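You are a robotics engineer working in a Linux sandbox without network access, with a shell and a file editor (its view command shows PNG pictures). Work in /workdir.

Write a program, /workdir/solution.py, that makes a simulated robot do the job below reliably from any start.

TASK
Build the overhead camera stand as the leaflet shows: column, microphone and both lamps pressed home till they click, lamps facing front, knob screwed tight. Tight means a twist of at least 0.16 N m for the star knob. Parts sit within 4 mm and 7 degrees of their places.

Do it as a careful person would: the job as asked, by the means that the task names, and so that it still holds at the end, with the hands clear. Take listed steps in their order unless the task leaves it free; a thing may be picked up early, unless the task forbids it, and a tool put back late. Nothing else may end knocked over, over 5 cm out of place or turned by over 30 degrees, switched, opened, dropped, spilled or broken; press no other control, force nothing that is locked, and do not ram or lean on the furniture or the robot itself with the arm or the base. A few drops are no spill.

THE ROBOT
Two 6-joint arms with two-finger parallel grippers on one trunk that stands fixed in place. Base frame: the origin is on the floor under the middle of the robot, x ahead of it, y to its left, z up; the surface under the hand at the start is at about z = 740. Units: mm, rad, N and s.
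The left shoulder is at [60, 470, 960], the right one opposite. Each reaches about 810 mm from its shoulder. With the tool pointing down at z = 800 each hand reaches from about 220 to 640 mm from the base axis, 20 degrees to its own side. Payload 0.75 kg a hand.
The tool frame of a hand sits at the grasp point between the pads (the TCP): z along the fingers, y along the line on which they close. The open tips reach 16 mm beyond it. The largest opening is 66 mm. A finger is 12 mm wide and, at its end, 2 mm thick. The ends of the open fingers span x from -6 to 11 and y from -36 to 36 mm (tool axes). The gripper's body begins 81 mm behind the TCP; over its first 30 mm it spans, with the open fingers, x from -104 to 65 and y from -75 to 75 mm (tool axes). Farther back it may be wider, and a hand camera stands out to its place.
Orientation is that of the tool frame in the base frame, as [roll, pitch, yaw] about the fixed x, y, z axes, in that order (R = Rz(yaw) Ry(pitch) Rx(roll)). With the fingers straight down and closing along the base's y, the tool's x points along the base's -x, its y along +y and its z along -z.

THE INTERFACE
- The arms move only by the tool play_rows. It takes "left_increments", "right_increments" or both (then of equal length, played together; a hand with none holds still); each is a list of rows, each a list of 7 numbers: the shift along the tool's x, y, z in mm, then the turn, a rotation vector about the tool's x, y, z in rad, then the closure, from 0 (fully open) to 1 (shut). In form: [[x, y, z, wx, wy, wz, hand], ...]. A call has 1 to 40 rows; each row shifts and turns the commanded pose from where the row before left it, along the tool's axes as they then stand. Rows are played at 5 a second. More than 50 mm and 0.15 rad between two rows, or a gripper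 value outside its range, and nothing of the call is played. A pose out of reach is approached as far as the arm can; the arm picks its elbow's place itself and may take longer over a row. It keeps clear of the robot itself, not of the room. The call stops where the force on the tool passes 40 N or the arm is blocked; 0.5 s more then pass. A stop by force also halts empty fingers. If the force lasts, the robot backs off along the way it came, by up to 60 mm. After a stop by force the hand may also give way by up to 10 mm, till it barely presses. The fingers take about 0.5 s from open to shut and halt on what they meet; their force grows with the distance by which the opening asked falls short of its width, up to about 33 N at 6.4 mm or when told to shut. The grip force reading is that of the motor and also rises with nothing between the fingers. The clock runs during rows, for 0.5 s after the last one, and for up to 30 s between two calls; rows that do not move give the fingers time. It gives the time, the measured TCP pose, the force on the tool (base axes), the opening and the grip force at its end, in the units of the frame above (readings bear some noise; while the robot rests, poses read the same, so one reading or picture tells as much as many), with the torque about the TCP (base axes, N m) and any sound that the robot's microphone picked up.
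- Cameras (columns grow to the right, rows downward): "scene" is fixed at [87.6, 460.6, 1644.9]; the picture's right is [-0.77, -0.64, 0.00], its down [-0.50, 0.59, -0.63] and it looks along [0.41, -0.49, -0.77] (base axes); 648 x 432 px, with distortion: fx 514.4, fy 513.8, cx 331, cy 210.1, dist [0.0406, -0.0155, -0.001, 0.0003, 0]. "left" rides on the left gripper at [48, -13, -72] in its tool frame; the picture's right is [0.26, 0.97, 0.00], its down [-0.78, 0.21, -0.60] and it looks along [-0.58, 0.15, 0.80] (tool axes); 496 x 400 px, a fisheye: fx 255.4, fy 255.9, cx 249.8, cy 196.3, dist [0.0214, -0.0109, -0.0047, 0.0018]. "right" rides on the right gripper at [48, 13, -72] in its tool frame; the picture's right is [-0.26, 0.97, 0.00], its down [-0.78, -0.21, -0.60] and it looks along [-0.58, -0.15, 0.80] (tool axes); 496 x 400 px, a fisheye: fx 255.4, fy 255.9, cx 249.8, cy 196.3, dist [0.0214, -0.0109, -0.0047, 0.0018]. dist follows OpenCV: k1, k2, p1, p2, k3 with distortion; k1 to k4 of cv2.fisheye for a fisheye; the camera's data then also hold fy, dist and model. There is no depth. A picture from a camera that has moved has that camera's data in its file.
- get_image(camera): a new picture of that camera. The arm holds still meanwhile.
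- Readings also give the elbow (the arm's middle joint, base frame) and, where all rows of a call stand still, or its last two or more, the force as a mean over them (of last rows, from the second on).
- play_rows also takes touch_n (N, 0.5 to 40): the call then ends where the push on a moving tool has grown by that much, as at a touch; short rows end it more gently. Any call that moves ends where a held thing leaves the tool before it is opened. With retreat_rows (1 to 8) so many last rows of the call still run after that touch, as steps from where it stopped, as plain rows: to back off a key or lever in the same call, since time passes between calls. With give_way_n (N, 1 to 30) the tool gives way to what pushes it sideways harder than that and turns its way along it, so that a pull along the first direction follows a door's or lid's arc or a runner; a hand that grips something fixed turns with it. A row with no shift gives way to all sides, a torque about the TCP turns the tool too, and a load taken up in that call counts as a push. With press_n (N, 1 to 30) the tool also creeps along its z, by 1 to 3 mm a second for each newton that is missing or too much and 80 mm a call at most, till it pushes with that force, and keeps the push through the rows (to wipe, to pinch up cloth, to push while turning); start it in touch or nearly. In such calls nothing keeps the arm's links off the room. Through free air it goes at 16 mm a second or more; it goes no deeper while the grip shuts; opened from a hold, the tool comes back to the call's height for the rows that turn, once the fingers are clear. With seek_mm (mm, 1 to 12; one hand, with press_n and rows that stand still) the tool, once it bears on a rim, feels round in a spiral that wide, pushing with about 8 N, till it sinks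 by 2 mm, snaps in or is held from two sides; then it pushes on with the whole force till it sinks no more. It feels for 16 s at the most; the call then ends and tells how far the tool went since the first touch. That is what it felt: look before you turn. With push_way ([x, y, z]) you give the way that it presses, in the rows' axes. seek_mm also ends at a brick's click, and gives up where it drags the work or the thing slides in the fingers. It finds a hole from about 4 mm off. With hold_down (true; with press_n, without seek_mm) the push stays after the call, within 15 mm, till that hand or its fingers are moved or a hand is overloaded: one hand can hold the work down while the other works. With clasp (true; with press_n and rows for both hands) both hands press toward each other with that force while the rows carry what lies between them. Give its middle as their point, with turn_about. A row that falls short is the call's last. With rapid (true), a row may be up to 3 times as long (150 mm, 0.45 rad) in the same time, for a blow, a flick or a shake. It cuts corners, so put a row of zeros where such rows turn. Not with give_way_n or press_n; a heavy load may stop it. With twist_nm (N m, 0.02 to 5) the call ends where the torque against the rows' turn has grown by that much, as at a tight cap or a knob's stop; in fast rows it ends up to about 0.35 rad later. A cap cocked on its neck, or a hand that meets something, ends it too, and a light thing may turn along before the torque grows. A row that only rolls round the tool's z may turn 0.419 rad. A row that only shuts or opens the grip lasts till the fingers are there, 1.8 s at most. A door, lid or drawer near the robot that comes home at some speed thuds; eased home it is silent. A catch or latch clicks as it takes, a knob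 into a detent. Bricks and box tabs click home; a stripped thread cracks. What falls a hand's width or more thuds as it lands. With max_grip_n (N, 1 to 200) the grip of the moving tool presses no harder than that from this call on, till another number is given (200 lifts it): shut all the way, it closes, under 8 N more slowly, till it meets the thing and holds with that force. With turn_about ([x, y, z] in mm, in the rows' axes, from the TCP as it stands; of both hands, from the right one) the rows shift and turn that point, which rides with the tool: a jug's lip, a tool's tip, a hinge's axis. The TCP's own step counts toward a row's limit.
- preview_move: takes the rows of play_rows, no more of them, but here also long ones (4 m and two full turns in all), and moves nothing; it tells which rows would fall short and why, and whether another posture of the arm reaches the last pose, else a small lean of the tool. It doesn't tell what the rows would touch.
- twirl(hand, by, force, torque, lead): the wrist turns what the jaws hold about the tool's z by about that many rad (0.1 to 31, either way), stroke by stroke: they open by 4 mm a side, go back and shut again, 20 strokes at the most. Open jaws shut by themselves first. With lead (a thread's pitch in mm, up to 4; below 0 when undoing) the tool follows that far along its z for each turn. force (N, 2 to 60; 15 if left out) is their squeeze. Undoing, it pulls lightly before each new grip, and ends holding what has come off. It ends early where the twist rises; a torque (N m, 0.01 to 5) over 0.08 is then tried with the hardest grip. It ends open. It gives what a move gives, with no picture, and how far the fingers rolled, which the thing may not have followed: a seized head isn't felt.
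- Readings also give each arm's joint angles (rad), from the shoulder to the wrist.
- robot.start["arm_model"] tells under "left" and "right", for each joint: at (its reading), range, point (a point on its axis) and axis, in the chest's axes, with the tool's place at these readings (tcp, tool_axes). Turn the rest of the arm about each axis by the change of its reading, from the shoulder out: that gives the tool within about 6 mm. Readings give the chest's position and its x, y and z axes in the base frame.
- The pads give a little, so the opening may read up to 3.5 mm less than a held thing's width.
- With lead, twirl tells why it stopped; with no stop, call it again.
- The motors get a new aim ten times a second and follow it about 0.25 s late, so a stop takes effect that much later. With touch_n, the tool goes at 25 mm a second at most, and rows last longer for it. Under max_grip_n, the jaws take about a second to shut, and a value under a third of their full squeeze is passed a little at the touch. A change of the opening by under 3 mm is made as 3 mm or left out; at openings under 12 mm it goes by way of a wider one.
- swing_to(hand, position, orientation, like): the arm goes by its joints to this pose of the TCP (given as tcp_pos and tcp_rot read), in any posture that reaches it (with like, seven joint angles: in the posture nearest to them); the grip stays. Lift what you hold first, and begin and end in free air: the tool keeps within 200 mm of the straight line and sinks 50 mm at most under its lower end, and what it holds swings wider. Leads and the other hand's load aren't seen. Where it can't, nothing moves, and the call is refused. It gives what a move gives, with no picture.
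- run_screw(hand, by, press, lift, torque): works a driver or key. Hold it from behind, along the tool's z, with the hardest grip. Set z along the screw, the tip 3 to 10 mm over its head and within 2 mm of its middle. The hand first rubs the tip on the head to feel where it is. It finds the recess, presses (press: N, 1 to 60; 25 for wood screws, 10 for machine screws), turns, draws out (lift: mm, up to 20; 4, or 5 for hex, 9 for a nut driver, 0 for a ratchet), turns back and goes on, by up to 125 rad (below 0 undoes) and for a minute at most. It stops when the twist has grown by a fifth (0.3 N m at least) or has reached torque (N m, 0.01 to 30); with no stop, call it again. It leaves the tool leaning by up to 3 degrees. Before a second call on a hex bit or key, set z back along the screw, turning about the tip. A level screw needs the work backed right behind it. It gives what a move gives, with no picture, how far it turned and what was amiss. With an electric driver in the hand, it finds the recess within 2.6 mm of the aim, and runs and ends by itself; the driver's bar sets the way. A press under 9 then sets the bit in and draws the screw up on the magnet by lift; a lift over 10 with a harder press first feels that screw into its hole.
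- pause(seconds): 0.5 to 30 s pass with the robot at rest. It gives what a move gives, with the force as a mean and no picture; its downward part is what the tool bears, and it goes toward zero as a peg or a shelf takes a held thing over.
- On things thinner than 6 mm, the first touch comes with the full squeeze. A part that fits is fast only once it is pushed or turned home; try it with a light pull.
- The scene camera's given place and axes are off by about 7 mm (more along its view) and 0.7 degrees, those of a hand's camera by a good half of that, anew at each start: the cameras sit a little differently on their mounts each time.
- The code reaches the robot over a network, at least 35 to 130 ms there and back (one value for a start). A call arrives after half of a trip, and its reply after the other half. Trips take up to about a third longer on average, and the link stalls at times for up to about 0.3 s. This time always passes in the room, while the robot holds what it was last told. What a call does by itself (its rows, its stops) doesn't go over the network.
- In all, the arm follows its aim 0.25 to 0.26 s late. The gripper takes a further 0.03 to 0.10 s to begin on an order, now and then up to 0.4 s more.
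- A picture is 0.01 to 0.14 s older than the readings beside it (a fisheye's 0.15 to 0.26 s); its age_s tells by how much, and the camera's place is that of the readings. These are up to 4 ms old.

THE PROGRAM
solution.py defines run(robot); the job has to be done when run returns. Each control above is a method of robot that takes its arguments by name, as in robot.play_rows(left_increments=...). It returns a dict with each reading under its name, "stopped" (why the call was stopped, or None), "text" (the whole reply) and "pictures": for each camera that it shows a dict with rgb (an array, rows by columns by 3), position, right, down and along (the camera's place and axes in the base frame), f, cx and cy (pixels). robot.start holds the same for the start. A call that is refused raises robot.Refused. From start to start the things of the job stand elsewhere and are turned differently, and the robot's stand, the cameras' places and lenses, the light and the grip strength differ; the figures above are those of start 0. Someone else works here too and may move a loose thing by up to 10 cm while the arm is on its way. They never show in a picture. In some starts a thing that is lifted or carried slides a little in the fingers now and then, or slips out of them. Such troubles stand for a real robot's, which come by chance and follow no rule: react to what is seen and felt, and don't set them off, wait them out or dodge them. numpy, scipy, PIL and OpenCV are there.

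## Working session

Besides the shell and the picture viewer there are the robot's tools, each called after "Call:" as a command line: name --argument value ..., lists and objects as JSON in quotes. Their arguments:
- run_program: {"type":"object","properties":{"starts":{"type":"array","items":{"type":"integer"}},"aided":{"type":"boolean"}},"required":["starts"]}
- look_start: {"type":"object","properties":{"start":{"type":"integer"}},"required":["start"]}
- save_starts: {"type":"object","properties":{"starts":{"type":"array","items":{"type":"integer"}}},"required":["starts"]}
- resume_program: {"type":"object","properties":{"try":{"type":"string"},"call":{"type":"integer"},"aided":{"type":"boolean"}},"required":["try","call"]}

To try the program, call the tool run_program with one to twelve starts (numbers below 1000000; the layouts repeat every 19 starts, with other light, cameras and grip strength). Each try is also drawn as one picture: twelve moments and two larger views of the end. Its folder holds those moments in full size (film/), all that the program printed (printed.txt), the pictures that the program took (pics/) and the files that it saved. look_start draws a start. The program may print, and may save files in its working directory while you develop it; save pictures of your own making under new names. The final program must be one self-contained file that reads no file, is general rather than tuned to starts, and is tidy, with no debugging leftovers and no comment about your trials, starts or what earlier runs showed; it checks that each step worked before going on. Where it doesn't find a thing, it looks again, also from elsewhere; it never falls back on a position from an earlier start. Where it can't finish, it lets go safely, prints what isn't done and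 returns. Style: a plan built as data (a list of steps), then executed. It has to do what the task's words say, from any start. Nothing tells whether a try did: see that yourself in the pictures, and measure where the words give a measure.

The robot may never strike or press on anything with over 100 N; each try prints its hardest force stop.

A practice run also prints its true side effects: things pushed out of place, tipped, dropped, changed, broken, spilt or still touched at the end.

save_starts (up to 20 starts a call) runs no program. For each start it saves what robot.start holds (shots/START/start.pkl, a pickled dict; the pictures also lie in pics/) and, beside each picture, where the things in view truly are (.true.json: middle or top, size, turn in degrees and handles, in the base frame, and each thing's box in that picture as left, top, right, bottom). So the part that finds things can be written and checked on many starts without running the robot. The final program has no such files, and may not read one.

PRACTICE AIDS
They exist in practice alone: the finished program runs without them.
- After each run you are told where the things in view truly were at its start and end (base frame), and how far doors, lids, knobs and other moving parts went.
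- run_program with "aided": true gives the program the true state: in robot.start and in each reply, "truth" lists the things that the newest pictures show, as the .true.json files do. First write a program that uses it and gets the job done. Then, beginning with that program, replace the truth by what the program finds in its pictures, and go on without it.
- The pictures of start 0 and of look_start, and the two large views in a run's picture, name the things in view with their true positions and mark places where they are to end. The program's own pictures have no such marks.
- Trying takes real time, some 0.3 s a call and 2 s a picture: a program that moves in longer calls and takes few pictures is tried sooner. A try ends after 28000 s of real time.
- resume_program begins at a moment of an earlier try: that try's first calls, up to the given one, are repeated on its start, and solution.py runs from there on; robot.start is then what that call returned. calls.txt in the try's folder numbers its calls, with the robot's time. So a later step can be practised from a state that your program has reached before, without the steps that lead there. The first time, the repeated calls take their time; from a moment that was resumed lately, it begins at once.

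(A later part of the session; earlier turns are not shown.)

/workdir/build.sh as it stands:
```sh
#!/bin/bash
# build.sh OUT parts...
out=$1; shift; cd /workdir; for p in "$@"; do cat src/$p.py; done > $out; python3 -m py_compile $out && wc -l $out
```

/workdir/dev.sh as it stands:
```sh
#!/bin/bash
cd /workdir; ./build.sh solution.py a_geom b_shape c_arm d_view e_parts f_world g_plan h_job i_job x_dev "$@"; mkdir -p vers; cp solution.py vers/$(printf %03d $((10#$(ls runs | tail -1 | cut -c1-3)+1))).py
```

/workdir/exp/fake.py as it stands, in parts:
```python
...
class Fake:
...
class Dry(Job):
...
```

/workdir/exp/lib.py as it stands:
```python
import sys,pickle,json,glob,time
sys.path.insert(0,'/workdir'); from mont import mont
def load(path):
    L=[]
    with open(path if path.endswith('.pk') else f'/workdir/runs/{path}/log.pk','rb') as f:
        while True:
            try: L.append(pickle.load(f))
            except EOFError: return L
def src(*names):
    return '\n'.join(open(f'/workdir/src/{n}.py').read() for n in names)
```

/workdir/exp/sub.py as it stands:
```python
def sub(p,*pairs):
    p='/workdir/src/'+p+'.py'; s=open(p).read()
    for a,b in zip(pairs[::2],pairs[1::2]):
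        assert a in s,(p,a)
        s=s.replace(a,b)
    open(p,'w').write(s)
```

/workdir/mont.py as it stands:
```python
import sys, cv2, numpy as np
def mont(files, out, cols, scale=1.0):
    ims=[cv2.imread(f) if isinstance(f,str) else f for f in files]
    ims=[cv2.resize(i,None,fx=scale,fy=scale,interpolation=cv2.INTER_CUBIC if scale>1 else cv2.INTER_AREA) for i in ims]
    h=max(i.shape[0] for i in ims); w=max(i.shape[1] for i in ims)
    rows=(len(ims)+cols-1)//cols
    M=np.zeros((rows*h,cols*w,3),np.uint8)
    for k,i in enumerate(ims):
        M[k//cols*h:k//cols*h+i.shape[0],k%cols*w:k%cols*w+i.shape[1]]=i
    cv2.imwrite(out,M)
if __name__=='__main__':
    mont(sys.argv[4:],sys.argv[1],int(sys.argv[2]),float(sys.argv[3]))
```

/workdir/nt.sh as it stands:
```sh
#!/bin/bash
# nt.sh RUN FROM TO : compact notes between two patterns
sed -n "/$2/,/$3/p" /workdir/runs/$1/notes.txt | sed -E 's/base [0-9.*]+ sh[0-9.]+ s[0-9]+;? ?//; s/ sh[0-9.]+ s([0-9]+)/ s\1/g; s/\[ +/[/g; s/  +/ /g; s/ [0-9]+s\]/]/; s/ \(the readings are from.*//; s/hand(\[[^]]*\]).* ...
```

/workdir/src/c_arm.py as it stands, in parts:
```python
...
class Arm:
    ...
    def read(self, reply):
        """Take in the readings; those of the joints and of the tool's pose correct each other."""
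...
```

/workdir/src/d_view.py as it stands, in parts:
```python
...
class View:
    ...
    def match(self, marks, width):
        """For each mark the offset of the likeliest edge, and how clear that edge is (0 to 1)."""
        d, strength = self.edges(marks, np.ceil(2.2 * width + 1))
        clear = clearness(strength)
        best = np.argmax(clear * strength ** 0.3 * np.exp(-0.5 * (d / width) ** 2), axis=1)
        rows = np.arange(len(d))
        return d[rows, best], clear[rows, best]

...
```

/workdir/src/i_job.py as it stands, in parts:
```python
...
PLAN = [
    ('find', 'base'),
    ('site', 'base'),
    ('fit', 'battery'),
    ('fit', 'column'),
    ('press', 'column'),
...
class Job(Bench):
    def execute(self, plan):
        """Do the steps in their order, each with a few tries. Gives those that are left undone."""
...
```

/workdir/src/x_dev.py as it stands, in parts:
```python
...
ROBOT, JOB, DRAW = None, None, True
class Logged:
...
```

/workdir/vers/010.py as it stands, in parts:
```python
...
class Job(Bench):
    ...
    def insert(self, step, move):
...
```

```bash
cd /workdir && cat > exp/smoke2.py <<'EOF'
"""smoke2.py RUN N: feed solution.py the logged replies in order as far as the call kinds match (crash test)."""
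import sys,os,runpy; sys.path.insert(0,'/workdir/exp')
from lib import *
L=load(sys.argv[1]); os.makedirs('/workdir/tmp/smoke',exist_ok=True); os.chdir('/workdir/tmp/smoke'); os.system('rm -f *')
class Stop(BaseException): pass
class R:
    class Refused(Exception): pass
    start=L[0][2]; k=0; i=0
    def __getattr__(s,name):
        def call(**k):
            R.k+=1
            if R.k>int(sys.argv[2]): raise Stop()
            json.dumps(k)
            nxt=next(i for i in range(R.i+1,len(L)) if L[i][0]=='get_image')
            if name=='get_image':
                R.i=nxt; return L[nxt][2]
            side='left' if 'left_increments' in k or k.get('hand')=='left' else 'right'
            return next((o for m,kk,o in L[nxt::-1] if m!='get_image'))
        return call
try: runpy.run_path('/workdir/solution.py')['run'](R())
except Stop: pass
os.system('tail -n 25 notes.txt | cut -c1-200')
EOF
timeout 500 python3 exp/smoke2.py 010_start17 70
```

```text
  File "/workdir/solution.py", line 1788, in execute
    if self.attempt(getattr(self, 'do_' + action), self.parts[name]):
       ~~~~~~~~~~~~^^^^^^^^^^^^^^^^^^^^^^^^^^^^^^^^^^^^^^^^^^^^^^^^^
  File "/workdir/solution.py", line 2242, in loud
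    action(*a)
    ~~~~~~^^^^
  File "/workdir/solution.py", line 1804, in do_find
    self.survey()
    ~~~~~~~~~~~^^
  File "/workdir/solution.py", line 2140, in new
    r = old(self, *a, **k)
  File "/workdir/solution.py", line 1599, in survey
    views += self.look_at(board.T[:3, 3] + [x, y * arm.outward, 0], 330, arms=[arm])
             ~~~~~~~~~~~~^^^^^^^^^^^^^^^^^^^^^^^^^^^^^^^^^^^^^^^^^^^^^^^^^^^^^^^^^^^
  File "/workdir/solution.py", line 1558, in look_at
    return [self.look(arm, *watched)]
            ~~~~~~~~~^^^^^^^^^^^^^^^
  File "/workdir/solution.py", line 2142, in new
    after(self, r, *a, **k)
    ~~~~~^^^^^^^^^^^^^^^^^^
  File "/workdir/solution.py", line 2187, in after_look
    out = [f'stand {v.edges:.2f}' + ' BELIED' * bool(v.belied)] if v.edges else ['BELIED'] if v.belied else []
                   ^^^^^^^^^^^^^
TypeError: unsupported format string passed to method.__format__

CRASH base TypeError('unsupported format string passed to method.__format__')
```

```bash
cd /workdir && python3 - <<'EOF'
import sys; sys.path.insert(0,'exp')
from sub import sub
sub('x_dev',"out = [f'stand {v.edges:.2f}' + ' BELIED' * bool(v.belied)] if v.edges else ['BELIED'] if v.belied else []","out = [f'stand {v.stand:.2f}' + ' BELIED' * bool(v.belied)] if v.stand else ['BELIED'] if v.belied else []",
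"setattr(v, 'edges', getattr(v, 'edges', r))","setattr(v, 'stand', r)")
EOF
./dev.sh; timeout 550 python3 exp/smoke2.py 010_start17 90
```

```text
2279 solution.py
    move = self.take(base, self.plan_drag)
  File "/workdir/solution.py", line 2140, in new
    r = old(self, *a, **k)
  File "/workdir/solution.py", line 1640, in take
    self.search(part)
    ~~~~~~~~~~~^^^^^^
  File "/workdir/solution.py", line 2140, in new
    r = old(self, *a, **k)
  File "/workdir/solution.py", line 1620, in search
    views += self.look_at([*place, TABLE + BOARD], 300, unlike=[v.T for v in views])
             ~~~~~~~~~~~~^^^^^^^^^^^^^^^^^^^^^^^^^^^^^^^^^^^^^^^^^^^^^^^^^^^^^^^^^^^
  File "/workdir/solution.py", line 1558, in look_at
    return [self.look(arm, *watched)]
            ~~~~~~~~~^^^^^^^^^^^^^^^
  File "/workdir/solution.py", line 2140, in new
    r = old(self, *a, **k)
  File "/workdir/solution.py", line 1495, in look
    view = self.snap(arm)
  File "/workdir/solution.py", line 1487, in snap
    view = arm.picture()
  File "/workdir/solution.py", line 514, in picture
    view = View(self.call('get_image', camera=self.side)['pictures'][self.side])
                ~~~~~~~~~~~~~~~~~~~~~~~~~~~~~~~~~~~~~~~~~~~~~~~~~~~~^^^^^^^^^^^
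KeyError: 'right'

CRASH base KeyError('right')
```

```bash
cd /workdir/exp && cat > fakedev.py <<'EOF'
"""dry run with the dev hooks on (crash test)"""
import os,sys; sys.path.insert(0,'/workdir/exp')
exec(open('/workdir/exp/fake.py').read().split("if __name__")[0])
os.makedirs('/workdir/tmp/smoke',exist_ok=True); os.chdir('/workdir/tmp/smoke'); os.system('rm -f *')
exec(src('x_dev'))
r=Fake(int(sys.argv[1])); ROBOT=Logged(r); ROBOT.first=r.start; r.r['text']=''
j=Dry(ROBOT); j.n=int(sys.argv[1]); j.looks=0; j.out=''; j.robot=r; j.mod=None
Dry.attempt=loud
print(j.execute(PLAN)); os.system('tail -n 5 notes.txt | cut -c1-200; grep -c TROUBLE notes.txt')
EOF
OMP_NUM_THREADS=1 python3 fakedev.py 17 2>&1 | tail -20
```

```text
[301 0s]    < play_rows 
[302 0s]    < play_rows 
[303 0s]    < play_rows 
[304 0s]    < play_rows 
[305 0s]    < play_rows 
0
[]
```

Call:
run_program --starts '[17,9,2,0]' --aided true

```text
start 17: the program ran to its end; ended at 880 s after 439 calls; force stops 0; side effects: none; picture: runs/014_start17/film.png
truly, at the start (base frame, mm): camera stand base middle [449.0, 20.0, 766.0], turned -81.0 degrees; battery pack middle [500.0, -290.0, 781.0], turned -90.0 degrees; short spacer middle [517.0, 247.0, 769.0], turned -85.0 degrees; lamp bar middle [431.0, 310.0, 779.0], turned -85.0 degrees; long spacer middle [511.0, 317.0, 778.0], turned -85.0 degrees; camera boom middle [421.0, -140.0, 781.0], turned -90.0 degrees; counterweight middle [500.0, -220.0, 770.0], turned -90.0 degrees; small camera middle [340.0, -280.0, 766.0], turned -90.0 degrees; square column middle [504.0, 387.0, 824.0], turned -85.0 degrees; little lamp middle [347.0, 347.0, 776.0], turned -85.0 degrees; little lamp middle [356.0, 258.0, 776.0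], turned -85.0 degrees; star knob middle [429.0, -230.0, 771.0], turned 171.0 degrees; microphone middle [401.0, -285.0, 768.0], turned -27.0 degrees; column parts board middle [426.0, 309.0, 753.0], turned -85.0 degrees; boom parts board middle [415.0, -220.0, 753.0], turned -90.0 degrees
truly, at the end (base frame, mm): camera stand base middle [354.0, 33.0, 766.0], turned -74.0 degrees; battery pack middle [323.0, -26.0, 795.0], turned -75.0 degrees; short spacer middle [373.0, 39.0, 803.0], turned -164.0 degrees; lamp bar middle [373.0, 39.0, 827.0], turned -74.0 degrees; long spacer middle [374.0, 39.0, 860.0], turned -165.0 degrees; camera boom middle [345.0, 31.0, 895.0], turned -75.0 degrees; counterweight middle [431.0, 55.0, 904.0], turned -44.0 degrees; small camera middle [266.0, 9.0, 893.0], turned -74.0 degrees; little lamp middle [352.0, 114.0, 844.0], turned -73.0 degrees; little lamp middle [395.0, -36.0, 844.0], turned -75.0 degrees; star knob middle [373.0, 39.0, 920.0], turned 166.0 degrees; microphone middle [320.0, 24.0, 915.0], turned -89.0 degrees; column parts board middle [426.0, 309.0, 753.0], turned -85.0 degrees; boom parts board middle [415.0, -220.0, 753.0], turned -90.0 degrees; blue drape middle [615.0, 613.0, 758.0], its own corners [[581.0, 626.0, 741.0], [516.0, 553.0, 759.0], [674.0, 601.0, 741.0], [635.0, 697.0, 741.0]], 28% lying open
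All is done.

start 9: the program ran to its end; ended at 1278 s after 611 calls; force stops 0; side effects: none; picture: runs/014_start9/film.png
truly, at the start (base frame, mm): camera stand base middle [443.0, -30.0, 766.0], turned -106.0 degrees; battery pack middle [500.0, -340.0, 781.0], turned -90.0 degrees; short spacer middle [532.0, 185.0, 769.0], turned -81.0 degrees; lamp bar middle [441.0, 241.0, 779.0], turned -81.0 degrees; long spacer middle [520.0, 254.0, 778.0], turned -81.0 degrees; camera boom middle [421.0, -190.0, 781.0], turned -90.0 degrees; counterweight middle [319.0, -412.0, 760.0], turned -55.0 degrees; small camera middle [340.0, -330.0, 766.0], turned -90.0 degrees; square column middle [509.0, 323.0, 824.0], turned -81.0 degrees; little lamp middle [355.0, 272.0, 776.0], turned -81.0 degrees; little lamp middle [370.0, 184.0, 776.0], turned -81.0 degrees; star knob middle [410.0, -270.0, 771.0], turned -90.0 degrees; microphone middle [436.0, -327.0, 768.0], turned -159.0 degrees; boom parts board middle [415.0, -270.0, 753.0], turned -90.0 degrees; column parts board middle [436.0, 240.0, 753.0], turned -81.0 degrees; leaflet middle [690.0, -227.0, 873.0], turned -90.0 degrees
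truly, at the end (base frame, mm): camera stand base middle [343.0, -24.0, 766.0], turned -114.0 degrees; battery pack middle [283.0, -50.0, 795.0], turned -112.0 degrees; short spacer middle [361.0, -33.0, 803.0], turned -114.0 degrees; lamp bar middle [362.0, -32.0, 827.0], turned -114.0 degrees; long spacer middle [362.0, -33.0, 860.0], turned -114.0 degrees; camera boom middle [335.0, -21.0, 895.0], turned -114.0 degrees; counterweight middle [415.0, -57.0, 905.0], turned 119.0 degrees; small camera middle [260.0, 14.0, 891.0], turned -114.0 degrees; little lamp middle [393.0, 39.0, 844.0], turned -113.0 degrees; little lamp middle [330.0, -104.0, 844.0], turned -113.0 degrees; star knob middle [361.0, -33.0, 920.0], turned -125.0 degrees; microphone middle [311.0, -10.0, 914.0], turned -164.0 degrees; boom parts board middle [414.0, -270.0, 753.0], turned -90.0 degrees; column parts board middle [436.0, 241.0, 753.0], turned -80.0 degrees; blue drape middle [615.0, 563.0, 758.0], its own corners [[581.0, 576.0, 741.0], [516.0, 503.0, 759.0], [674.0, 551.0, 741.0], [635.0, 647.0, 741.0]], 28% lying open
Trouble: knob the way is out of reach
All is done.

start 2: the program ran to its end; ended at 933 s after 462 calls; force stops 0; side effects: none; picture: runs/014_start2/film.png
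truly, at the start (base frame, mm): camera stand base middle [441.0, -59.0, 766.0], turned -91.0 degrees; battery pack middle [380.0, -487.0, 777.0], turned 172.0 degrees; short spacer middle [549.0, 130.0, 769.0], turned -80.0 degrees; lamp bar middle [458.0, 185.0, 779.0], turned -80.0 degrees; long spacer middle [537.0, 199.0, 778.0], turned -80.0 degrees; camera boom middle [421.0, -240.0, 781.0], turned -90.0 degrees; counterweight middle [520.0, -481.0, 752.0], turned -69.0 degrees; small camera middle [340.0, -380.0, 766.0], turned -90.0 degrees; square column middle [525.0, 268.0, 824.0], turned -80.0 degrees; little lamp middle [371.0, 216.0, 776.0], turned -80.0 degrees; little lamp middle [387.0, 127.0, 776.0], turned -80.0 degrees; star knob middle [410.0, -320.0, 771.0], turned -90.0 degrees; microphone middle [420.0, -395.0, 781.0], turned -90.0 degrees; column parts board middle [453.0, 185.0, 753.0], turned -80.0 degrees; boom parts board middle [415.0, -320.0, 753.0], turned -90.0 degrees
truly, at the end (base frame, mm): camera stand base middle [315.0, -67.0, 766.0], turned -97.0 degrees; battery pack middle [264.0, -109.0, 795.0], turned -95.0 degrees; lamp bar middle [335.0, -69.0, 827.0], turned -97.0 degrees; long spacer middle [334.0, -69.0, 860.0], turned -97.0 degrees; camera boom middle [306.0, -66.0, 895.0], turned -97.0 degrees; counterweight middle [394.0, -78.0, 904.0], turned -89.0 degrees; small camera middle [224.0, -56.0, 893.0], turned -96.0 degrees; square column middle [334.0, -69.0, 838.0], turned -97.0 degrees; little lamp middle [344.0, 8.0, 844.0], turned 86.0 degrees; little lamp middle [325.0, -147.0, 844.0], turned -97.0 degrees; star knob middle [334.0, -69.0, 920.0], turned -111.0 degrees; microphone middle [280.0, -63.0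, 914.0], turned -37.0 degrees; boom parts board middle [415.0, -320.0, 753.0], turned -90.0 degrees; blue drape middle [614.0, 514.0, 758.0], its own corners [[581.0, 527.0, 741.0], [516.0, 453.0, 759.0], [674.0, 502.0, 741.0], [634.0, 597.0, 741.0]], 28% lying open; column parts board middle [453.0, 185.0, 753.0], turned -80.0 degrees
All is done.

start 0: the program ran to its end; ended at 745 s after 387 calls; force stops 0; side effects: none; picture: runs/014_start0/film.png
truly, at the start (base frame, mm): camera stand base middle [531.0, -23.0, 766.0], turned -69.0 degrees; battery pack middle [289.0, -289.0, 777.0], turned 160.0 degrees; short spacer middle [587.0, 181.0, 769.0], turned -86.0 degrees; lamp bar middle [502.0, 245.0, 779.0], turned -86.0 degrees; long spacer middle [582.0, 250.0, 778.0], turned -86.0 degrees; camera boom middle [471.0, -190.0, 781.0], turned -90.0 degrees; counterweight middle [569.0, -343.0, 770.0], turned 90.0 degrees; small camera middle [390.0, -330.0, 766.0], turned -90.0 degrees; square column middle [577.0, 320.0, 824.0], turned -86.0 degrees; little lamp middle [419.0, 284.0, 776.0], turned -86.0 degrees; little lamp middle [426.0, 194.0, 776.0], turned -86.0 degrees; star knob middle [460.0, -270.0, 771.0], turned -90.0 degrees; microphone middle [470.0, -345.0, 781.0], turned -90.0 degrees; boom parts board middle [465.0, -270.0, 753.0], turned -90.0 degrees; column parts board middle [497.0, 244.0, 753.0], turned -86.0 degrees; leaflet middle [721.0, -365.0, 873.0], turned -91.0 degrees
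truly, at the end (base frame, mm): camera stand base middle [375.0, -23.0, 766.0], turned -61.0 degrees; battery pack middle [359.0, -87.0, 795.0], turned -60.0 degrees; short spacer middle [392.0, -13.0, 803.0], turned -151.0 degrees; lamp bar middle [392.0, -13.0, 827.0], turned -61.0 degrees; long spacer middle [392.0, -13.0, 860.0], turned -150.0 degrees; camera boom middle [366.0, -27.0, 894.0], turned -61.0 degrees; counterweight middle [569.0, -343.0, 770.0], turned 90.0 degrees; small camera middle [390.0, -330.0, 766.0], turned -90.0 degrees; square column middle [392.0, -14.0, 838.0], turned -151.0 degrees; little lamp middle [354.0, 55.0, 844.0], turned -61.0 degrees; little lamp middle [430.0, -81.0, 844.0], turned -61.0 degrees; star knob middle [392.0, -14.0, 927.0], turned -61.0 degrees; microphone middle [470.0, -345.0, 781.0], turned -90.0 degrees; boom parts board middle [465.0, -270.0, 753.0], turned -90.0 degrees; column parts board middle [497.0, 244.0, 753.0], turned -86.0 degrees; blue drape middle [665.0, 563.0, 758.0], its own corners [[631.0, 576.0, 741.0], [566.0, 503.0, 759.0], [724.0, 551.0, 741.0], [685.0, 647.0, 741.0]], 28% lying open
Trouble: knob the knob is out of reach
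Trouble: knob the knob is out of reach
Trouble: knob the knob is out of reach
Trouble: knob the knob is out of reach
Trouble: knob the knob is out of reach
Not done: tighten the knob, fit the counterweight, fit the microphone, press the microphone, fit the camera
```

```bash
cd /workdir
ls runs/014_start17 | grep -v '^v0\|^state' ; ./nt.sh 014_start17 '== do_tighten' '== do_fit counter' 230
```

```text
calls.txt
film
film.png
log.pk
notes.txt
pics
printed.txt
solution.py
[292] == do_tighten knob cpu 57
[295] look l stand 0.68; knob 0.53*0.93 s2 miss[-0.6 -0.2 7.3] t0.7 y0.0 ERR[-0.3 -0.2 -0.2] tt0/0
[300] roll True q6 2.10 w34.6 [372.6 36.6 944.3] [0.05, -0.09, 0.07] [2.1, -3.1, 0.6] ([373.0, 39.0, 927.0], -62.0)
[304] roll True q6 2.09 w34.6 [372.3 36.6 945. ] [0.09, 0.1, 0.03] [4.2, -6.2, 0.3] ([373.0, 39.0, 926.0], 58.0)
[308] roll True q6 2.09 w33.9 [372.7 36.7 949.1] [-0.05, 0.02, 0.08] [1.5, -2.6, 0.1] ([373.0, 39.0, 925.0], 177.0)
[312] roll True q6 2.09 w33.6 [372.6 36.5 950.2] [0.01, -0.01, 0.05] [0.2, -1.2, 0.3] ([373.0, 39.0, 924.0], -62.0)
[316] roll True q6 2.09 w33.6 [372.4 36.6 949.9] [-0.11, -0.01, 0.07] [-0.9, 0.6, 0.5] ([373.0, 39.0, 923.0], 57.0)
[320] look l stand 0.67; knob 0.54*0.96 s1 miss[-0.1 0.1 2.1] t0.1 y-0.0 ERR[0.2 0.1 -1.4] tt0/0; boom 0.66*0.99 s2
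[322] look l stand 0.68; knob 0.48*0.97 s1 miss[-0.2 -0.1 1.5] t0.1 y-0.0 ERR[0.2 -0.1 -2. ] tt0/0
[327] roll True q6 2.09 w34.9 [373.3 36.2 931.5] [-0.2, -0.15, 0.04] [-1.8, 4.8, -0.8] ([373.0, 39.0, 923.0], 177.0)
[331] roll True q6 2.09 w33.6 [373.5 36.4 928.8] [-0.04, 0.07, 0.05] [1.2, -2.4, 2.3] ([373.0, 39.0, 922.0], -63.0)
[335] roll True q6 2.08 w33.6 [372.9 36.5 927.1] [-0.21, -0.08, 0.03] [0.2, -0.5, -0.5] ([373.0, 39.0, 921.0], 57.0)
[339] < play_rows stopped in row 16 (left hand): the torque grew by the amount asked; the commanded pose is now the measured one
[339] roll False q6 2.07 w33.9 [373.7 36. 927.4] [-0.03, 0.05, -0.22] [0.1, 0.2, -0.7] ([373.0, 39.0, 920.0], 178.0)
[343] look l stand 0.62; knob 0.53*0.91 s1 miss[0.2 0.1 0.7] t0.1 y0.0 ERR[0.5 0.1 0.2] tt0/0; boom 0.58*0.98 s2
[346] look l stand 0.67; knob 0.46*0.95 s1 miss[0.1 0.1 0.3] t0.1 y-0.0 ERR[0.4 0.1 -0.2] tt0/0
[349] < twirl fingers rolled: 0.122 strokes: 2 stopped: the twist at the wrist rose to the torque asked for
[352] look l stand 0.69; knob 0.59*0.91 s1 miss[-0.4 0.1 0.3] t0.1 y0.0 ERR[-0.2 0.1 -0.2] tt0/0; boom 0.69*0.97 s2
[353] look l stand 0.69; column NONE
[353] choose knob 0.52 at[-0.4 -0. -0. ] t0.3 y-0.0
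[353] == do_fit counterweight cpu 62
```

View /workdir/runs/014_start17/film.png

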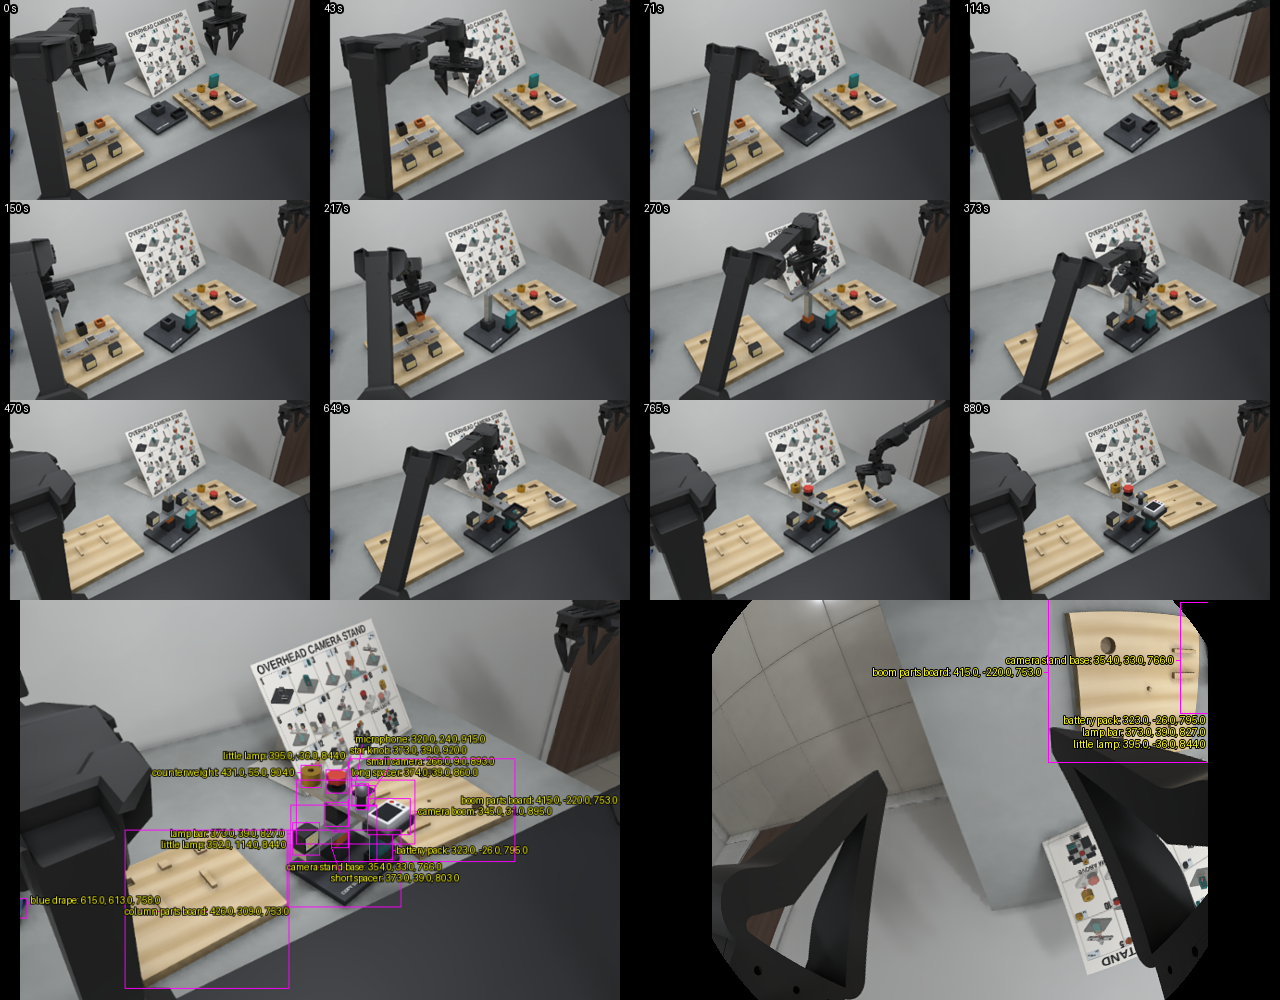

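```bash
cd /workdir && ./nt.sh 014_start2 '== do_site' '== do_fit long' 200
```

```text
(no output)
```

```bash
cd /workdir && ls runs | tail -5; ls runs/014_start2 | wc -l;  ls runs/014_start2 | grep -v '^v0\|^state'; cat runs/014_start2/printed.txt | tail; ls runs/014_start9 | grep -v '^v0\|^state'; du -sh runs/014*
```

```text
013_start15
014_start0
014_start17
014_start2
014_start9
148
calls.txt
film
film.png
log.pk
notes.txt
pics
printed.txt
solution.py
All is done.
calls.txt
film
film.png
log.pk
notes.txt
pics
printed.txt
solution.py
103M	runs/014_start0
119M	runs/014_start17
124M	runs/014_start2
150M	runs/014_start9
```

```bash
cd /workdir && df -h . | tail -1; grep '==' runs/014_start2/notes.txt | cut -c1-60 | tr '\n' ';'; echo;  ./nt.sh 014_start2 '== do_fit battery' '== do_fit long' 170
```

```text
/dev/vda        252G  3.3G   78G   5% /
[0 0s] == do_find base cpu 1;[22 43s] == new base cpu 6;[49 98s] == do_fit battery cpu 17;[71 136s] == do_fit column cpu 20;[95 180s] == do_press column cpu 22;[105 204s] == do_fit short spacer cpu 23;[131 256s] == do_fit lamp bar cpu 27;[156 300s] == do_fit left lamp cpu 30;[187 370s] == do_press left lamp cpu 36;[196 387s] == do_fit right lamp cpu 37;[235 488s] == do_press right lamp cpu 70;[244 503s] == do_fit long spacer cpu 71;[270 551s] == do_fit boom cpu 74;[294 596s] == do_fit knob cpu 77;[319 635s] == do_tighten knob cpu 81;[384 791s] == do_fit counterweight cpu 84;[408 837s] == do_fit microphone cpu 92;[429 874s] == do_press microphone cpu 94;[438 886s] == do_fit camera cpu 95;[460 925s] == park cpu 99;[461 927s] == park cpu 99;
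[49] == do_fit battery cpu 17
[51] look r battery 0.78*0.91 s1
[54] look r battery 0.77*0.88 s1
[56] took battery right cost 0.2 w22 c[0 0 56] open38 lean 0/0 read w21.3 [378.1 -487.9 739.7] t0.4 y-8.5
[57] do_fit short [1.3 -0.4 3.1] F [-0.2 -0.3 -4.2]
[58] look r battery 0.73*0.90 s1 h[2.6 0.2 8.6]
[60] look r stand 0.75; battery 0.86*0.91 s1 miss[1.2 -1.2 28.6] t1.0 y-0.7 ERR[0.6 0. 1.6] tt0/0 h[3.8 0.9 6.5]; base 0.75*0.99 s2
[62] look r stand 0.75; battery 0.88*0.92 s1 miss[1.1 -0.9 17.2] t0.3 y-1.2 ERR[0.4 0.2 -0.8] tt1/0 h[3.4 0.4 8.1]; base 0.75*0.94 s1
[63] run short [-0.1 -1.4 -0. ] F [-0.2 1. 1.1] miss [-1.4 0.2 7. ]
[64] sink short [0.1 -0.5 -2.4] F [-1.6 -2. 10.6] miss [-1.9 0.2 0.4]
[66] look r stand 0.76; battery 0.89*0.91 s1 miss[-1.5 -0.4 0.5] t0.6 y-0.1 ERR[0.4 0.1 -0.4] tt0/0 h[3.4 0.4 8. ]; base 0.76*0.94 s1
[71] look r stand 0.71; base 0.67*0.96 s2
[71] choose battery 0.75 at[-0.9 0. 1.3] t1.0 y1.1
[71] == do_fit column cpu 20
[74] look l column 0.82*0.79 s1
[77] look l column 0.79*0.81 s0
[79] took column left cost 0.9 w20 c[0 0 100] open36 lean 16/16 read w19.2 [522.3 267.1 743.7] t0.2 y-80.0
[80] do_fit short [0.1 0.2 3.4] F [-0.8 0.3 -3.5]
[81] look l column 0.78*0.84 s0 h[2.9 0.1 9. ]
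[83] look l stand 0.70; column 0.82*0.67 s1 miss[0.9 -1.2 46.7] t0.2 y-0.0 ERR[1.2 0.9 -0.2] tt1/0 h[2.7 0.1 9.1]; base 0.65*0.99 s2
[85] look l stand 0.69; column 0.84*0.68 s0 miss[-0.2 -0.8 40.9] t0.3 y0.1 ERR[1.2 0.5 -0. ] tt1/0 h[2.7 0. 9.1]; base 0.64*0.99 s1
[86] run short [-0.2 0.2 0.9] F [1.1 -2.8 1. ] miss [0.7 0.3 25.1]
[87] sink short [-0.2 -0.1 -1.1] F [1. -1.8 1. ] miss [0.9 0.5 16.2]
[88] sink short [-0.2 0.6 -1.6] F [1.2 -0.8 5. ] miss [1.8 0.9 0.6]
[90] look l stand 0.72; column 0.79*0.61 s1 miss[1. 0.4 0.1] t0.3 y-0.0 ERR[1.2 1. -0.8] tt1/0 h[2.8 0. 9.1]; base 0.71*0.98 s2
[95] look l stand 0.75; base 0.74*0.98 s1
[95] choose column 0.59 at[0.2 -0.1 0.4] t0.3 y0.1
[95] == do_press column cpu 22
[98] look r stand 0.78; column 0.71*0.60 s1 miss[-0.1 0. 1.2] t0.3 y0.0 ERR[0.4 -0.1 0.2] tt0/0
[101] < play_rows heard: snap
[101] do_press short [-3.1 -4. -17. ] F [3.1 4.7 20.1]
[105] look r stand 0.79; base 0.83*0.96 s1
[105] choose column 0.45 at[-0.2 0. -0.3] t0.2 y0.3
[105] == do_fit short spacer cpu 23
[108] look l short spacer 0.80*0.93 s1
[111] look l short spacer 0.80*0.95 s1
[113] took short spacer left cost 3.4 w29.6 c[0 0 15] open45.6 lean 24/24 read w28.9 [546.3 128.8 757.3] t0.5 y-79.7
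[114] do_fit short [-1. 0.7 -1.5] F [3.4 -1.9 -2. ]
[115] look l short spacer 0.79*0.98 s2 h[4.7 0.2 9.7]
[117] look l stand 0.73; short spacer 0.79*0.98 s0 miss[2. 0.9 139.6] t0.3 y-0.1 ERR[0.4 -0.4 -1.4] tt2/0 h[4.7 0.2 9.7]; column 0.74*0.91 s1
[119] look l stand 0.75; short spacer 0.82*0.95 s0 miss[0.6 0.2 116.4] t0.1 y-0.2 ERR[0.8 0.2 -1.6] tt2/0 h[4.7 0.1 9.7]; column 0.76*0.76 s1
[120] run short [-1.3 1.2 -4.9] F [0.8 0.6 11.7] miss [1.2 1.3 108.9]
[121] stir short [1.3 -1.2 11.7] F [-0.9 0.5 -0.2] miss [-0. -0.4 97.1]
[122] sink short [-0.2 0.8 -2.4] F [0.9 -1.3 1.9] miss [0.9 -0.2 69.5]
[123] sink short [-0.6 -0.1 -1.6] F [0.7 -0.9 2. ] miss [0.8 0.3 41.1]
[124] sink short [0.2 -0.4 -1.3] F [1. -1.4 1.7] miss [0.5 -0. 35.3]
[126] look l stand 0.76; short spacer 0.83*0.89 s1 miss[0.2 -0.3 35.5] t4.3 y1.1 ERR[0.9 0.1 -1.6] tt1/0 h[3.9 0.5 8.3]; column 0.87*0.71 s1
[131] look l stand 0.74; column 0.72*0.70 s0
[131] choose short spacer 0.72 at[-0.4 0.2 0.4] t0.7 y-0.3
[131] == do_fit lamp bar cpu 27
[133] look l lamp bar 0.77*0.86 s1
[136] look l lamp bar 0.78*0.83 s1
[138] took lamp bar left cost 2.1 w36 c[0 0 7] open52 lean 24/24 read w35.4 [455.1 184.2 765.9] t0.0 y-80.0
[139] do_fit short [2.1 -0.8 4.6] F [-0.4 0.3 -4.4]
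[140] look l lamp bar 0.80*0.68 s0 h[2.3 0. 9. ]
[142] look l stand 0.76; lamp bar 0.74*0.74 s0 miss[0.4 -1.4 113.5] t0.1 y-0.4 ERR[0.3 -0.4 -1.5] tt1/0 h[2.4 -0. 8.9]; column NONE
[144] look l stand 0.73; lamp bar 0.76*0.71 s0 miss[0.3 0.4 95.1] t0.1 y-0.4 ERR[0.4 -0.6 -0.9] tt0/0 h[2.3 -0. 8.9]; column NONE
[145] run short [0.1 0.2 -1.3] F [0.3 -0.4 1. ] miss [0.2 -0.1 83.3]
[146] sink short [-0.1 0.2 -0.6] F [0.8 -1.6 0.2] miss [0.4 -0.1 73.9]
[147] sink short [0.2 -0.2 -0.1] F [0.7 0.1 0.5] miss [0.2 -0.3 44. ]
[148] sink short [-0.2 -0.1 -2.1] F [1.2 -2.6 0.3] miss [0.1 -0.1 16.2]
[149] sink short [0.3 -0. -1.4] F [1.1 -2.2 0.8] miss [0.1 -0.3 11.4]
[151] look l stand 0.80; lamp bar 0.74*0.47 s1 miss[-0.2 -0.3 11.1] t0.2 y0.1 ERR[-0.2 -0.4 -0.9] tt0/0 h[2.2 -0. 8.9]; column 0.92*0.82 s2
[156] look l stand 0.76; column 0.67*0.91 s1
[156] choose lamp bar 0.61 at[-0.2 -0.3 -0.8] t0.2 y0.0
[156] == do_fit left lamp cpu 30
[159] look l left lamp NONE
[159] SEARCH left lamp
[161] look l stand 0.84
[163] look l stand 0.70
[163] choose left lamp 0.7 [424.5 178.9 757.4] t0.1 y100.6
[165] look l left lamp 0.70*0.82 s1
[168] look l left lamp 0.70*0.81 s1
[170] took left lamp left cost 0.9 w36 c[0 0 22] open52 lean 0/1 read w34.9 [424.8 178.9 757.2] t1.0 y100.2
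[171] do_fit short [1.4 -1.3 2.5] F [-0.2 0.1 -2.8]
[172] look l left lamp 0.62*0.69 s2 h[4.8 0.3 8.4]
[175] look l stand 0.77; left lamp 0.62*0.67 s0 miss[-0.3 -2.1 20.1] t2.4 y-0.5 ERR[-0.1 -0.2 -0.1] tt4/0 h[4.4 0.2 9. ]; lamp bar 0.80*0.88 s1
[177] look l stand 0.77; left lamp 0.58*0.67 s0 miss[0.1 -1. 12.9] t0.5 y-0.3 ERR[-0.5 -0.9 -0.3] tt6/0 h[4.4 0.2 9. ]; lamp bar 0.82*0.85 s1
[178] run short [0.1 -0.1 -1.1] F [0.4 -0.9 2.6] miss [0.1 -0.1 1.1]
[180] look l stand 0.74; left lamp 0.57*0.67 s0 miss[-0. -1. 1.5] t0.2 y0.1 ERR[-0.6 -0.5 0. ] tt7/1 h[4.4 0.2 9. ]; lamp bar 0.77*0.84 s2
[185] look l stand 0.73; lamp bar 0.81*0.91 s1
[185] choose left lamp 0.0 
[187] look l stand 0.71; lamp bar 0.70*0.99 s1
[187] choose left lamp 0.44 at[0.1 0.7 0.9] t0.6 y2.6
[187] == do_press left lamp cpu 36
[189] look l stand 0.75; left lamp 0.81*0.89 s2 miss[0.2 0.3 1.1] t0.4 y2.9 ERR[-0.4 -0.3 -0.1] tt1/1
[192] < play_rows heard: snap
[192] do_press short [-2.5 4.6 -18. ] F [-0.9 0.5 16.3]
[196] look l stand 0.72; lamp bar 0.59*0.93 s1
[196] choose left lamp 0.65 at[0.4 -0.5 -2.1] t0.4 y3.0
[196] == do_fit right lamp cpu 37
[198] look l right lamp 0.88*1.00 s1
[201] look l right lamp 0.90*0.98 s1
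[203] took right lamp left cost 1.4 w36 c[0 0 22] open52 lean 0/0 read w34.9 [384.3 126.1 757.8] t0.4 y-79.8
[204] do_fit short [0.1 0.1 1.4] F [-0.8 0.6 -2.9]
[205] look l right lamp 0.90*0.97 s1 h[2.9 0.2 8. ]
[207] look l stand 0.64; right lamp 0.90*0.98 s0 h[3. 0.1 7.9]
[208] set_down short [0.9 0.9 -1.9] F [-1.2 1.7 8.1]
[213] look l right lamp 0.92*0.97 s0
[216] look r stand 0.96; right lamp 0.89*0.99 s1
[219] look r right lamp 0.92*0.98 s1
[221] took right lamp right cost 1.0 w28 c[0 0 22] open44 lean 16/15 read w26.9 [258.3 88. 739.9] t0.4 y-90.3
[222] do_fit short [0.3 0.3 3. ] F [0. -0.4 -2.7]
[223] look r right lamp 0.94*0.98 s1 h[2.6 0.2 7.7]
[225] look r stand 0.66; right lamp 0.94*0.98 s0 miss[0.7 2. 21.3] t0.5 y-0.2 ERR[0.6 -0.7 1.2] tt2/2 h[2.6 0.1 7.6]; lamp bar 0.77*0.78 s2
[227] look r stand 0.73; right lamp 0.95*0.99 s0 miss[-0.3 0.3 11.1] t1.4 y-0.1 ERR[0.2 -0.3 0.7] tt1/2 h[2.6 0.1 7.6]; lamp bar 0.84*0.59 s2
[228] run short [-0.4 1. -1. ] F [-2.6 -3.4 6.2] miss [1.1 0.4 1. ]
[230] look r stand 0.70; right lamp 0.89*1.00 s0 miss[1.2 0.6 1.4] t0.9 y-0.2 ERR[-0.3 -0.1 0.5] tt0/1 h[2.6 0.2 7.5]; lamp bar 0.79*0.67 s2
[235] look r stand 0.75; lamp bar 0.68*0.76 s1
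[235] choose right lamp 0.86 at[0.4 0.5 -1.3] t0.8 y0.1
[235] == do_press right lamp cpu 70
[237] look r stand 0.75; right lamp 0.81*0.92 s3 miss[0.1 -0.1 0.4] t1.6 y0.2 ERR[0.5 -0.3 2. ] tt0/0
[240] < play_rows heard: snap
[240] do_press short [-3.7 -3.4 -8.1] F [1.5 2.2 12.2]
[244] look r stand 0.77; lamp bar 0.76*0.94 s1
[244] choose right lamp 0.6 at[-0. -0.2 -1.4] t1.2 y0.1
[244] == do_fit long spacer cpu 71
```

```bash
cd /workdir/runs/014_start2 && python3 ../../mont.py /tmp/m.png 3 0.62 v0159.jpg v0161.jpg v0163.jpg v0165.jpg v0172.jpg v0189.jpg
```

```text
(no output)
```

View /tmp/m.png

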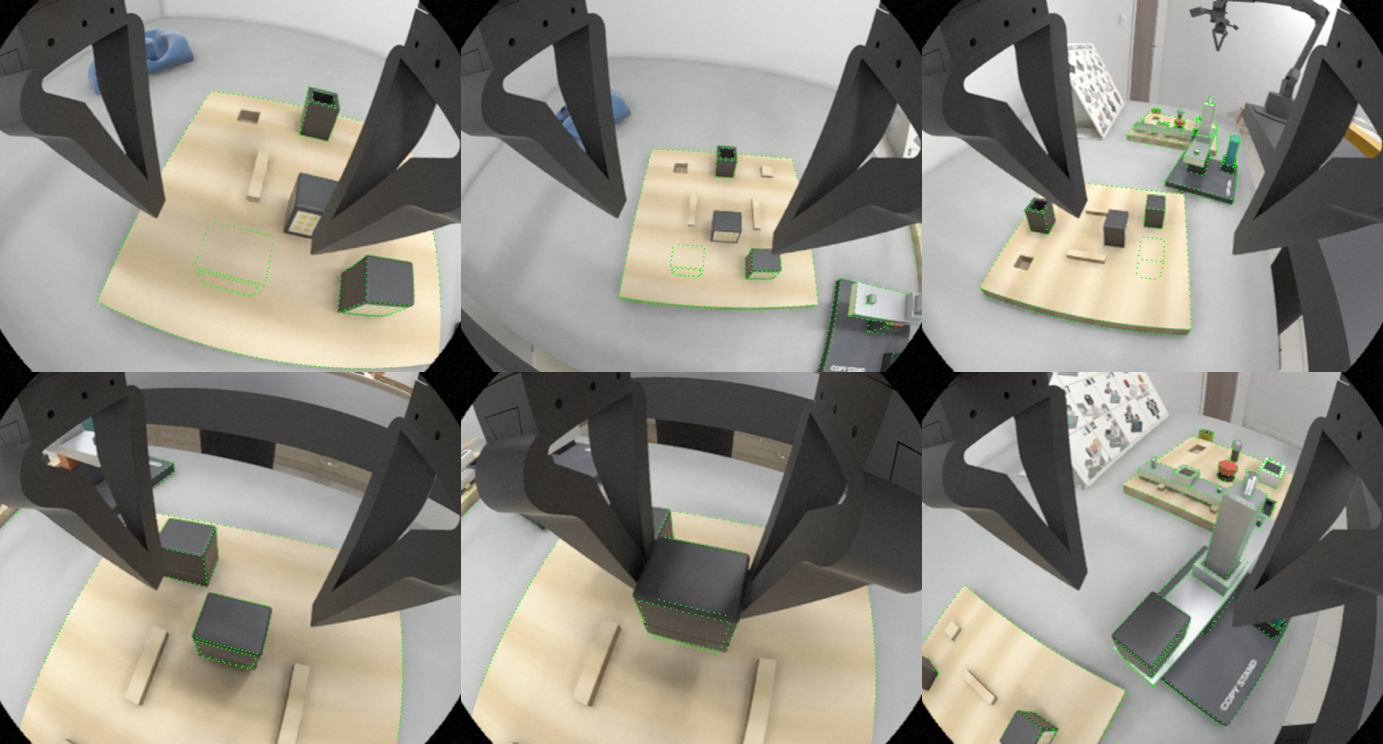

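```bash
cd /workdir && cat > exp/tr.py <<'EOF'
"""tr.py RUN NAME [mm]: when a thing truly moved"""
import sys; sys.path.insert(0,'/workdir/exp')
from lib import *
import numpy as np,re
steps={int(m[1]):m[2] for l in open(f'/workdir/runs/{sys.argv[1]}/notes.txt') for m in [re.match(r'\[(\d+) \d+s\] == (.*) cpu',l)] if m}
last=None; thr=float(sys.argv[3]) if len(sys.argv)>3 else 2.5
for i,(n,k,o) in enumerate(load(sys.argv[1])):
    for t in o.get('truth') or []:
        if sys.argv[2] in t['name']:
            v=np.r_[t['centre'],t['yaw'],t['tilt']]
            if last is None or np.abs(v-last[1]).max()>=thr:
                print(f'{last and last[2]}-{i}',steps[max(s for s in steps if s<max(i,1))],v); last=[i,v,i]
            last[2]=i
EOF
for r in 2 9 17 0; do echo; python3 exp/tr.py 014_start$r 'stand base'; done
```

```text
None-0 do_find base [441. -59. 766. -91.   0.]
30-31 new base [377. -66. 766. -95.   0.]
31-32 new base [374. -65. 766. -94.   0.]
43-44 new base [319. -68. 766. -97.   0.]
44-45 new base [315. -67. 766. -97.   0.]

None-0 do_find base [ 443.  -30.  766. -106.    0.]
35-36 new base [ 391.  -32.  766. -111.    0.]
36-37 new base [ 385.  -29.  766. -111.    0.]
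48-49 new base [ 348.  -26.  766. -114.    0.]
49-50 new base [ 343.  -24.  766. -113.    0.]

None-0 do_find base [449.  20. 766. -81.   0.]
29-30 new base [386.  30. 766. -77.   0.]
42-43 new base [354.  33. 766. -74.   0.]

None-0 do_find base [531. -23. 766. -69.   0.]
29-30 new base [476. -20. 766. -66.   0.]
30-31 new base [471. -23. 766. -66.   0.]
42-43 new base [420. -21. 766. -63.   0.]
43-44 new base [414. -24. 766. -63.   0.]
55-56 new base [385. -20. 766. -62.   0.]
68-69 new base [375. -23. 766. -61.   0.]
```

```bash
cd /workdir && ./nt.sh 014_start2 '== new base' '== do_fit battery' 170; ./nt.sh 014_start2 '== do_tighten' '== do_fit counter' 170
```

```text
[22] == new base cpu 6
[25] look r stand 0.67; base 0.67*0.97 s2
[28] look r stand 0.70; base 0.70*0.97 s1
[30] took base right cost 0.3 w39.6 c[0 20 36] open55.6 lean 8/8 read w39.9 [438.6 -59.3 740.1] t0.4 y-91.6
[31] do_site short [-14.3 10. -0.9] F [19.8 -0.2 -0.1]
[36] look r stand 0.65; base 0.65*0.99 s2
[38] look r stand 0.71; base 0.71*0.97 s2
[41] look r stand 0.71; base 0.71*0.98 s1
[43] took base right cost 0.2 w39.6 c[0 20 36] open55.6 lean 8/8 read w39.9 [372.2 -66.3 740.1] t0.4 y-94.8
[44] do_site short [-15.1 9.2 -0.1] F [20.8 -1.3 -3.2]
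[49] look r stand 0.73; base 0.73*0.99 s2
[49] base at [312.8 -67.9 740.1] t0.4 y-97.4 0.12
[49] == do_fit battery cpu 17
[319] == do_tighten knob cpu 81
[321] look r stand 0.79; knob 0.52*0.91 s1 miss[0.4 -0.1 7.5] t0.5 y0.0 ERR[0.8 -1.3 -0. ] tt0/0
[327] roll True q6 2.10 w34.6 [331.6 -70.5 942.2] [0.06, -0.05, 0.06] [2.2, 2.1, -0.8] ([334.0, -69.0, 927.0], 54.0)
[331] roll True q6 2.09 w34.6 [331.3 -70.6 943.7] [0.16, -0.05, 0.01] [0.1, 1.0, -0.4] ([334.0, -69.0, 926.0], 176.0)
[335] roll True q6 2.10 w34.5 [331.5 -70.6 944.9] [0.13, -0.08, 0.06] [0.7, 1.6, -1.5] ([334.0, -69.0, 925.0], -64.0)
[339] roll True q6 2.09 w34.0 [331.4 -70.7 946. ] [0.08, -0.14, 0.05] [1.2, 1.4, 0.2] ([334.0, -69.0, 924.0], 55.0)
[343] roll True q6 2.09 w33.8 [331.8 -70.9 947.8] [-0.05, -0.08, 0.06] [1.0, 2.5, -0.1] ([334.0, -69.0, 924.0], 178.0)
[347] look r stand 0.73; knob 0.52*0.95 s1 miss[-0.3 -0.4 0.6] t0.2 y0.0 ERR[-0.2 -0.6 -3.9] tt0/0; boom 0.74*1.00 s2
[349] look r stand 0.78; knob 0.44*0.95 s1 miss[-0.2 -0.2 0.2] t0.1 y0.0 ERR[0.1 -0.4 -4.3] tt0/0
[354] roll True q6 2.09 w34.9 [332.2 -70.6 933.4] [-0.01, 0.02, 0.02] [1.4, 1.4, 5.5] ([334.0, -69.0, 923.0], -61.0)
[358] roll True q6 2.09 w34.8 [332.6 -70.9 931.3] [0.11, -0.12, 0.06] [1.0, 0.8, 2.8] ([334.0, -69.0, 922.0], 59.0)
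[362] roll True q6 2.09 w34.8 [332.6 -71.1 930.3] [0.15, -0.1, 0.05] [-1.6, -1.0, 0.3] ([334.0, -69.0, 921.0], -179.0)
[366] roll True q6 2.08 w34.9 [332.3 -70.8 929.6] [0.14, -0.15, 0.08] [0.0, 1.4, -0.6] ([334.0, -70.0, 920.0], -56.0)
[370] < play_rows stopped in row 4 (right hand): the torque grew by the amount asked; the commanded pose is now the measured one
[370] roll False q6 -1.43 w34.9 [331.8 -70.2 929.4] [-0.14, 0.07, -0.1] [2.0, 2.3, 1.0] ([334.0, -69.0, 920.0], -88.0)
[374] look r stand 0.75; knob 0.49*0.92 s2 miss[0.2 0.4 -1. ] t0.1 y0.0 ERR[0.5 0.3 -1.5] tt0/0; boom 0.77*0.98 s3
[377] look r stand 0.77; knob 0.49*0.93 s1 miss[0.2 0.3 -1.7] t0.1 y0.0 ERR[0.4 0.1 -2.2] tt0/0
[380] < twirl fingers rolled: 0.14 strokes: 2 stopped: the twist at the wrist rose to the torque asked for
[383] look r stand 0.79; knob 0.57*0.90 s1 miss[0.4 -0.5 1.1] t0.2 y-0.0 ERR[0.7 -0.7 0.6] tt0/0; boom 0.82*0.99 s1
[384] look r stand 0.83; column NONE
[384] choose knob 0.53 at[0.5 -0.5 1.4] t0.6 y0.0
[384] == do_fit counterweight cpu 84
```

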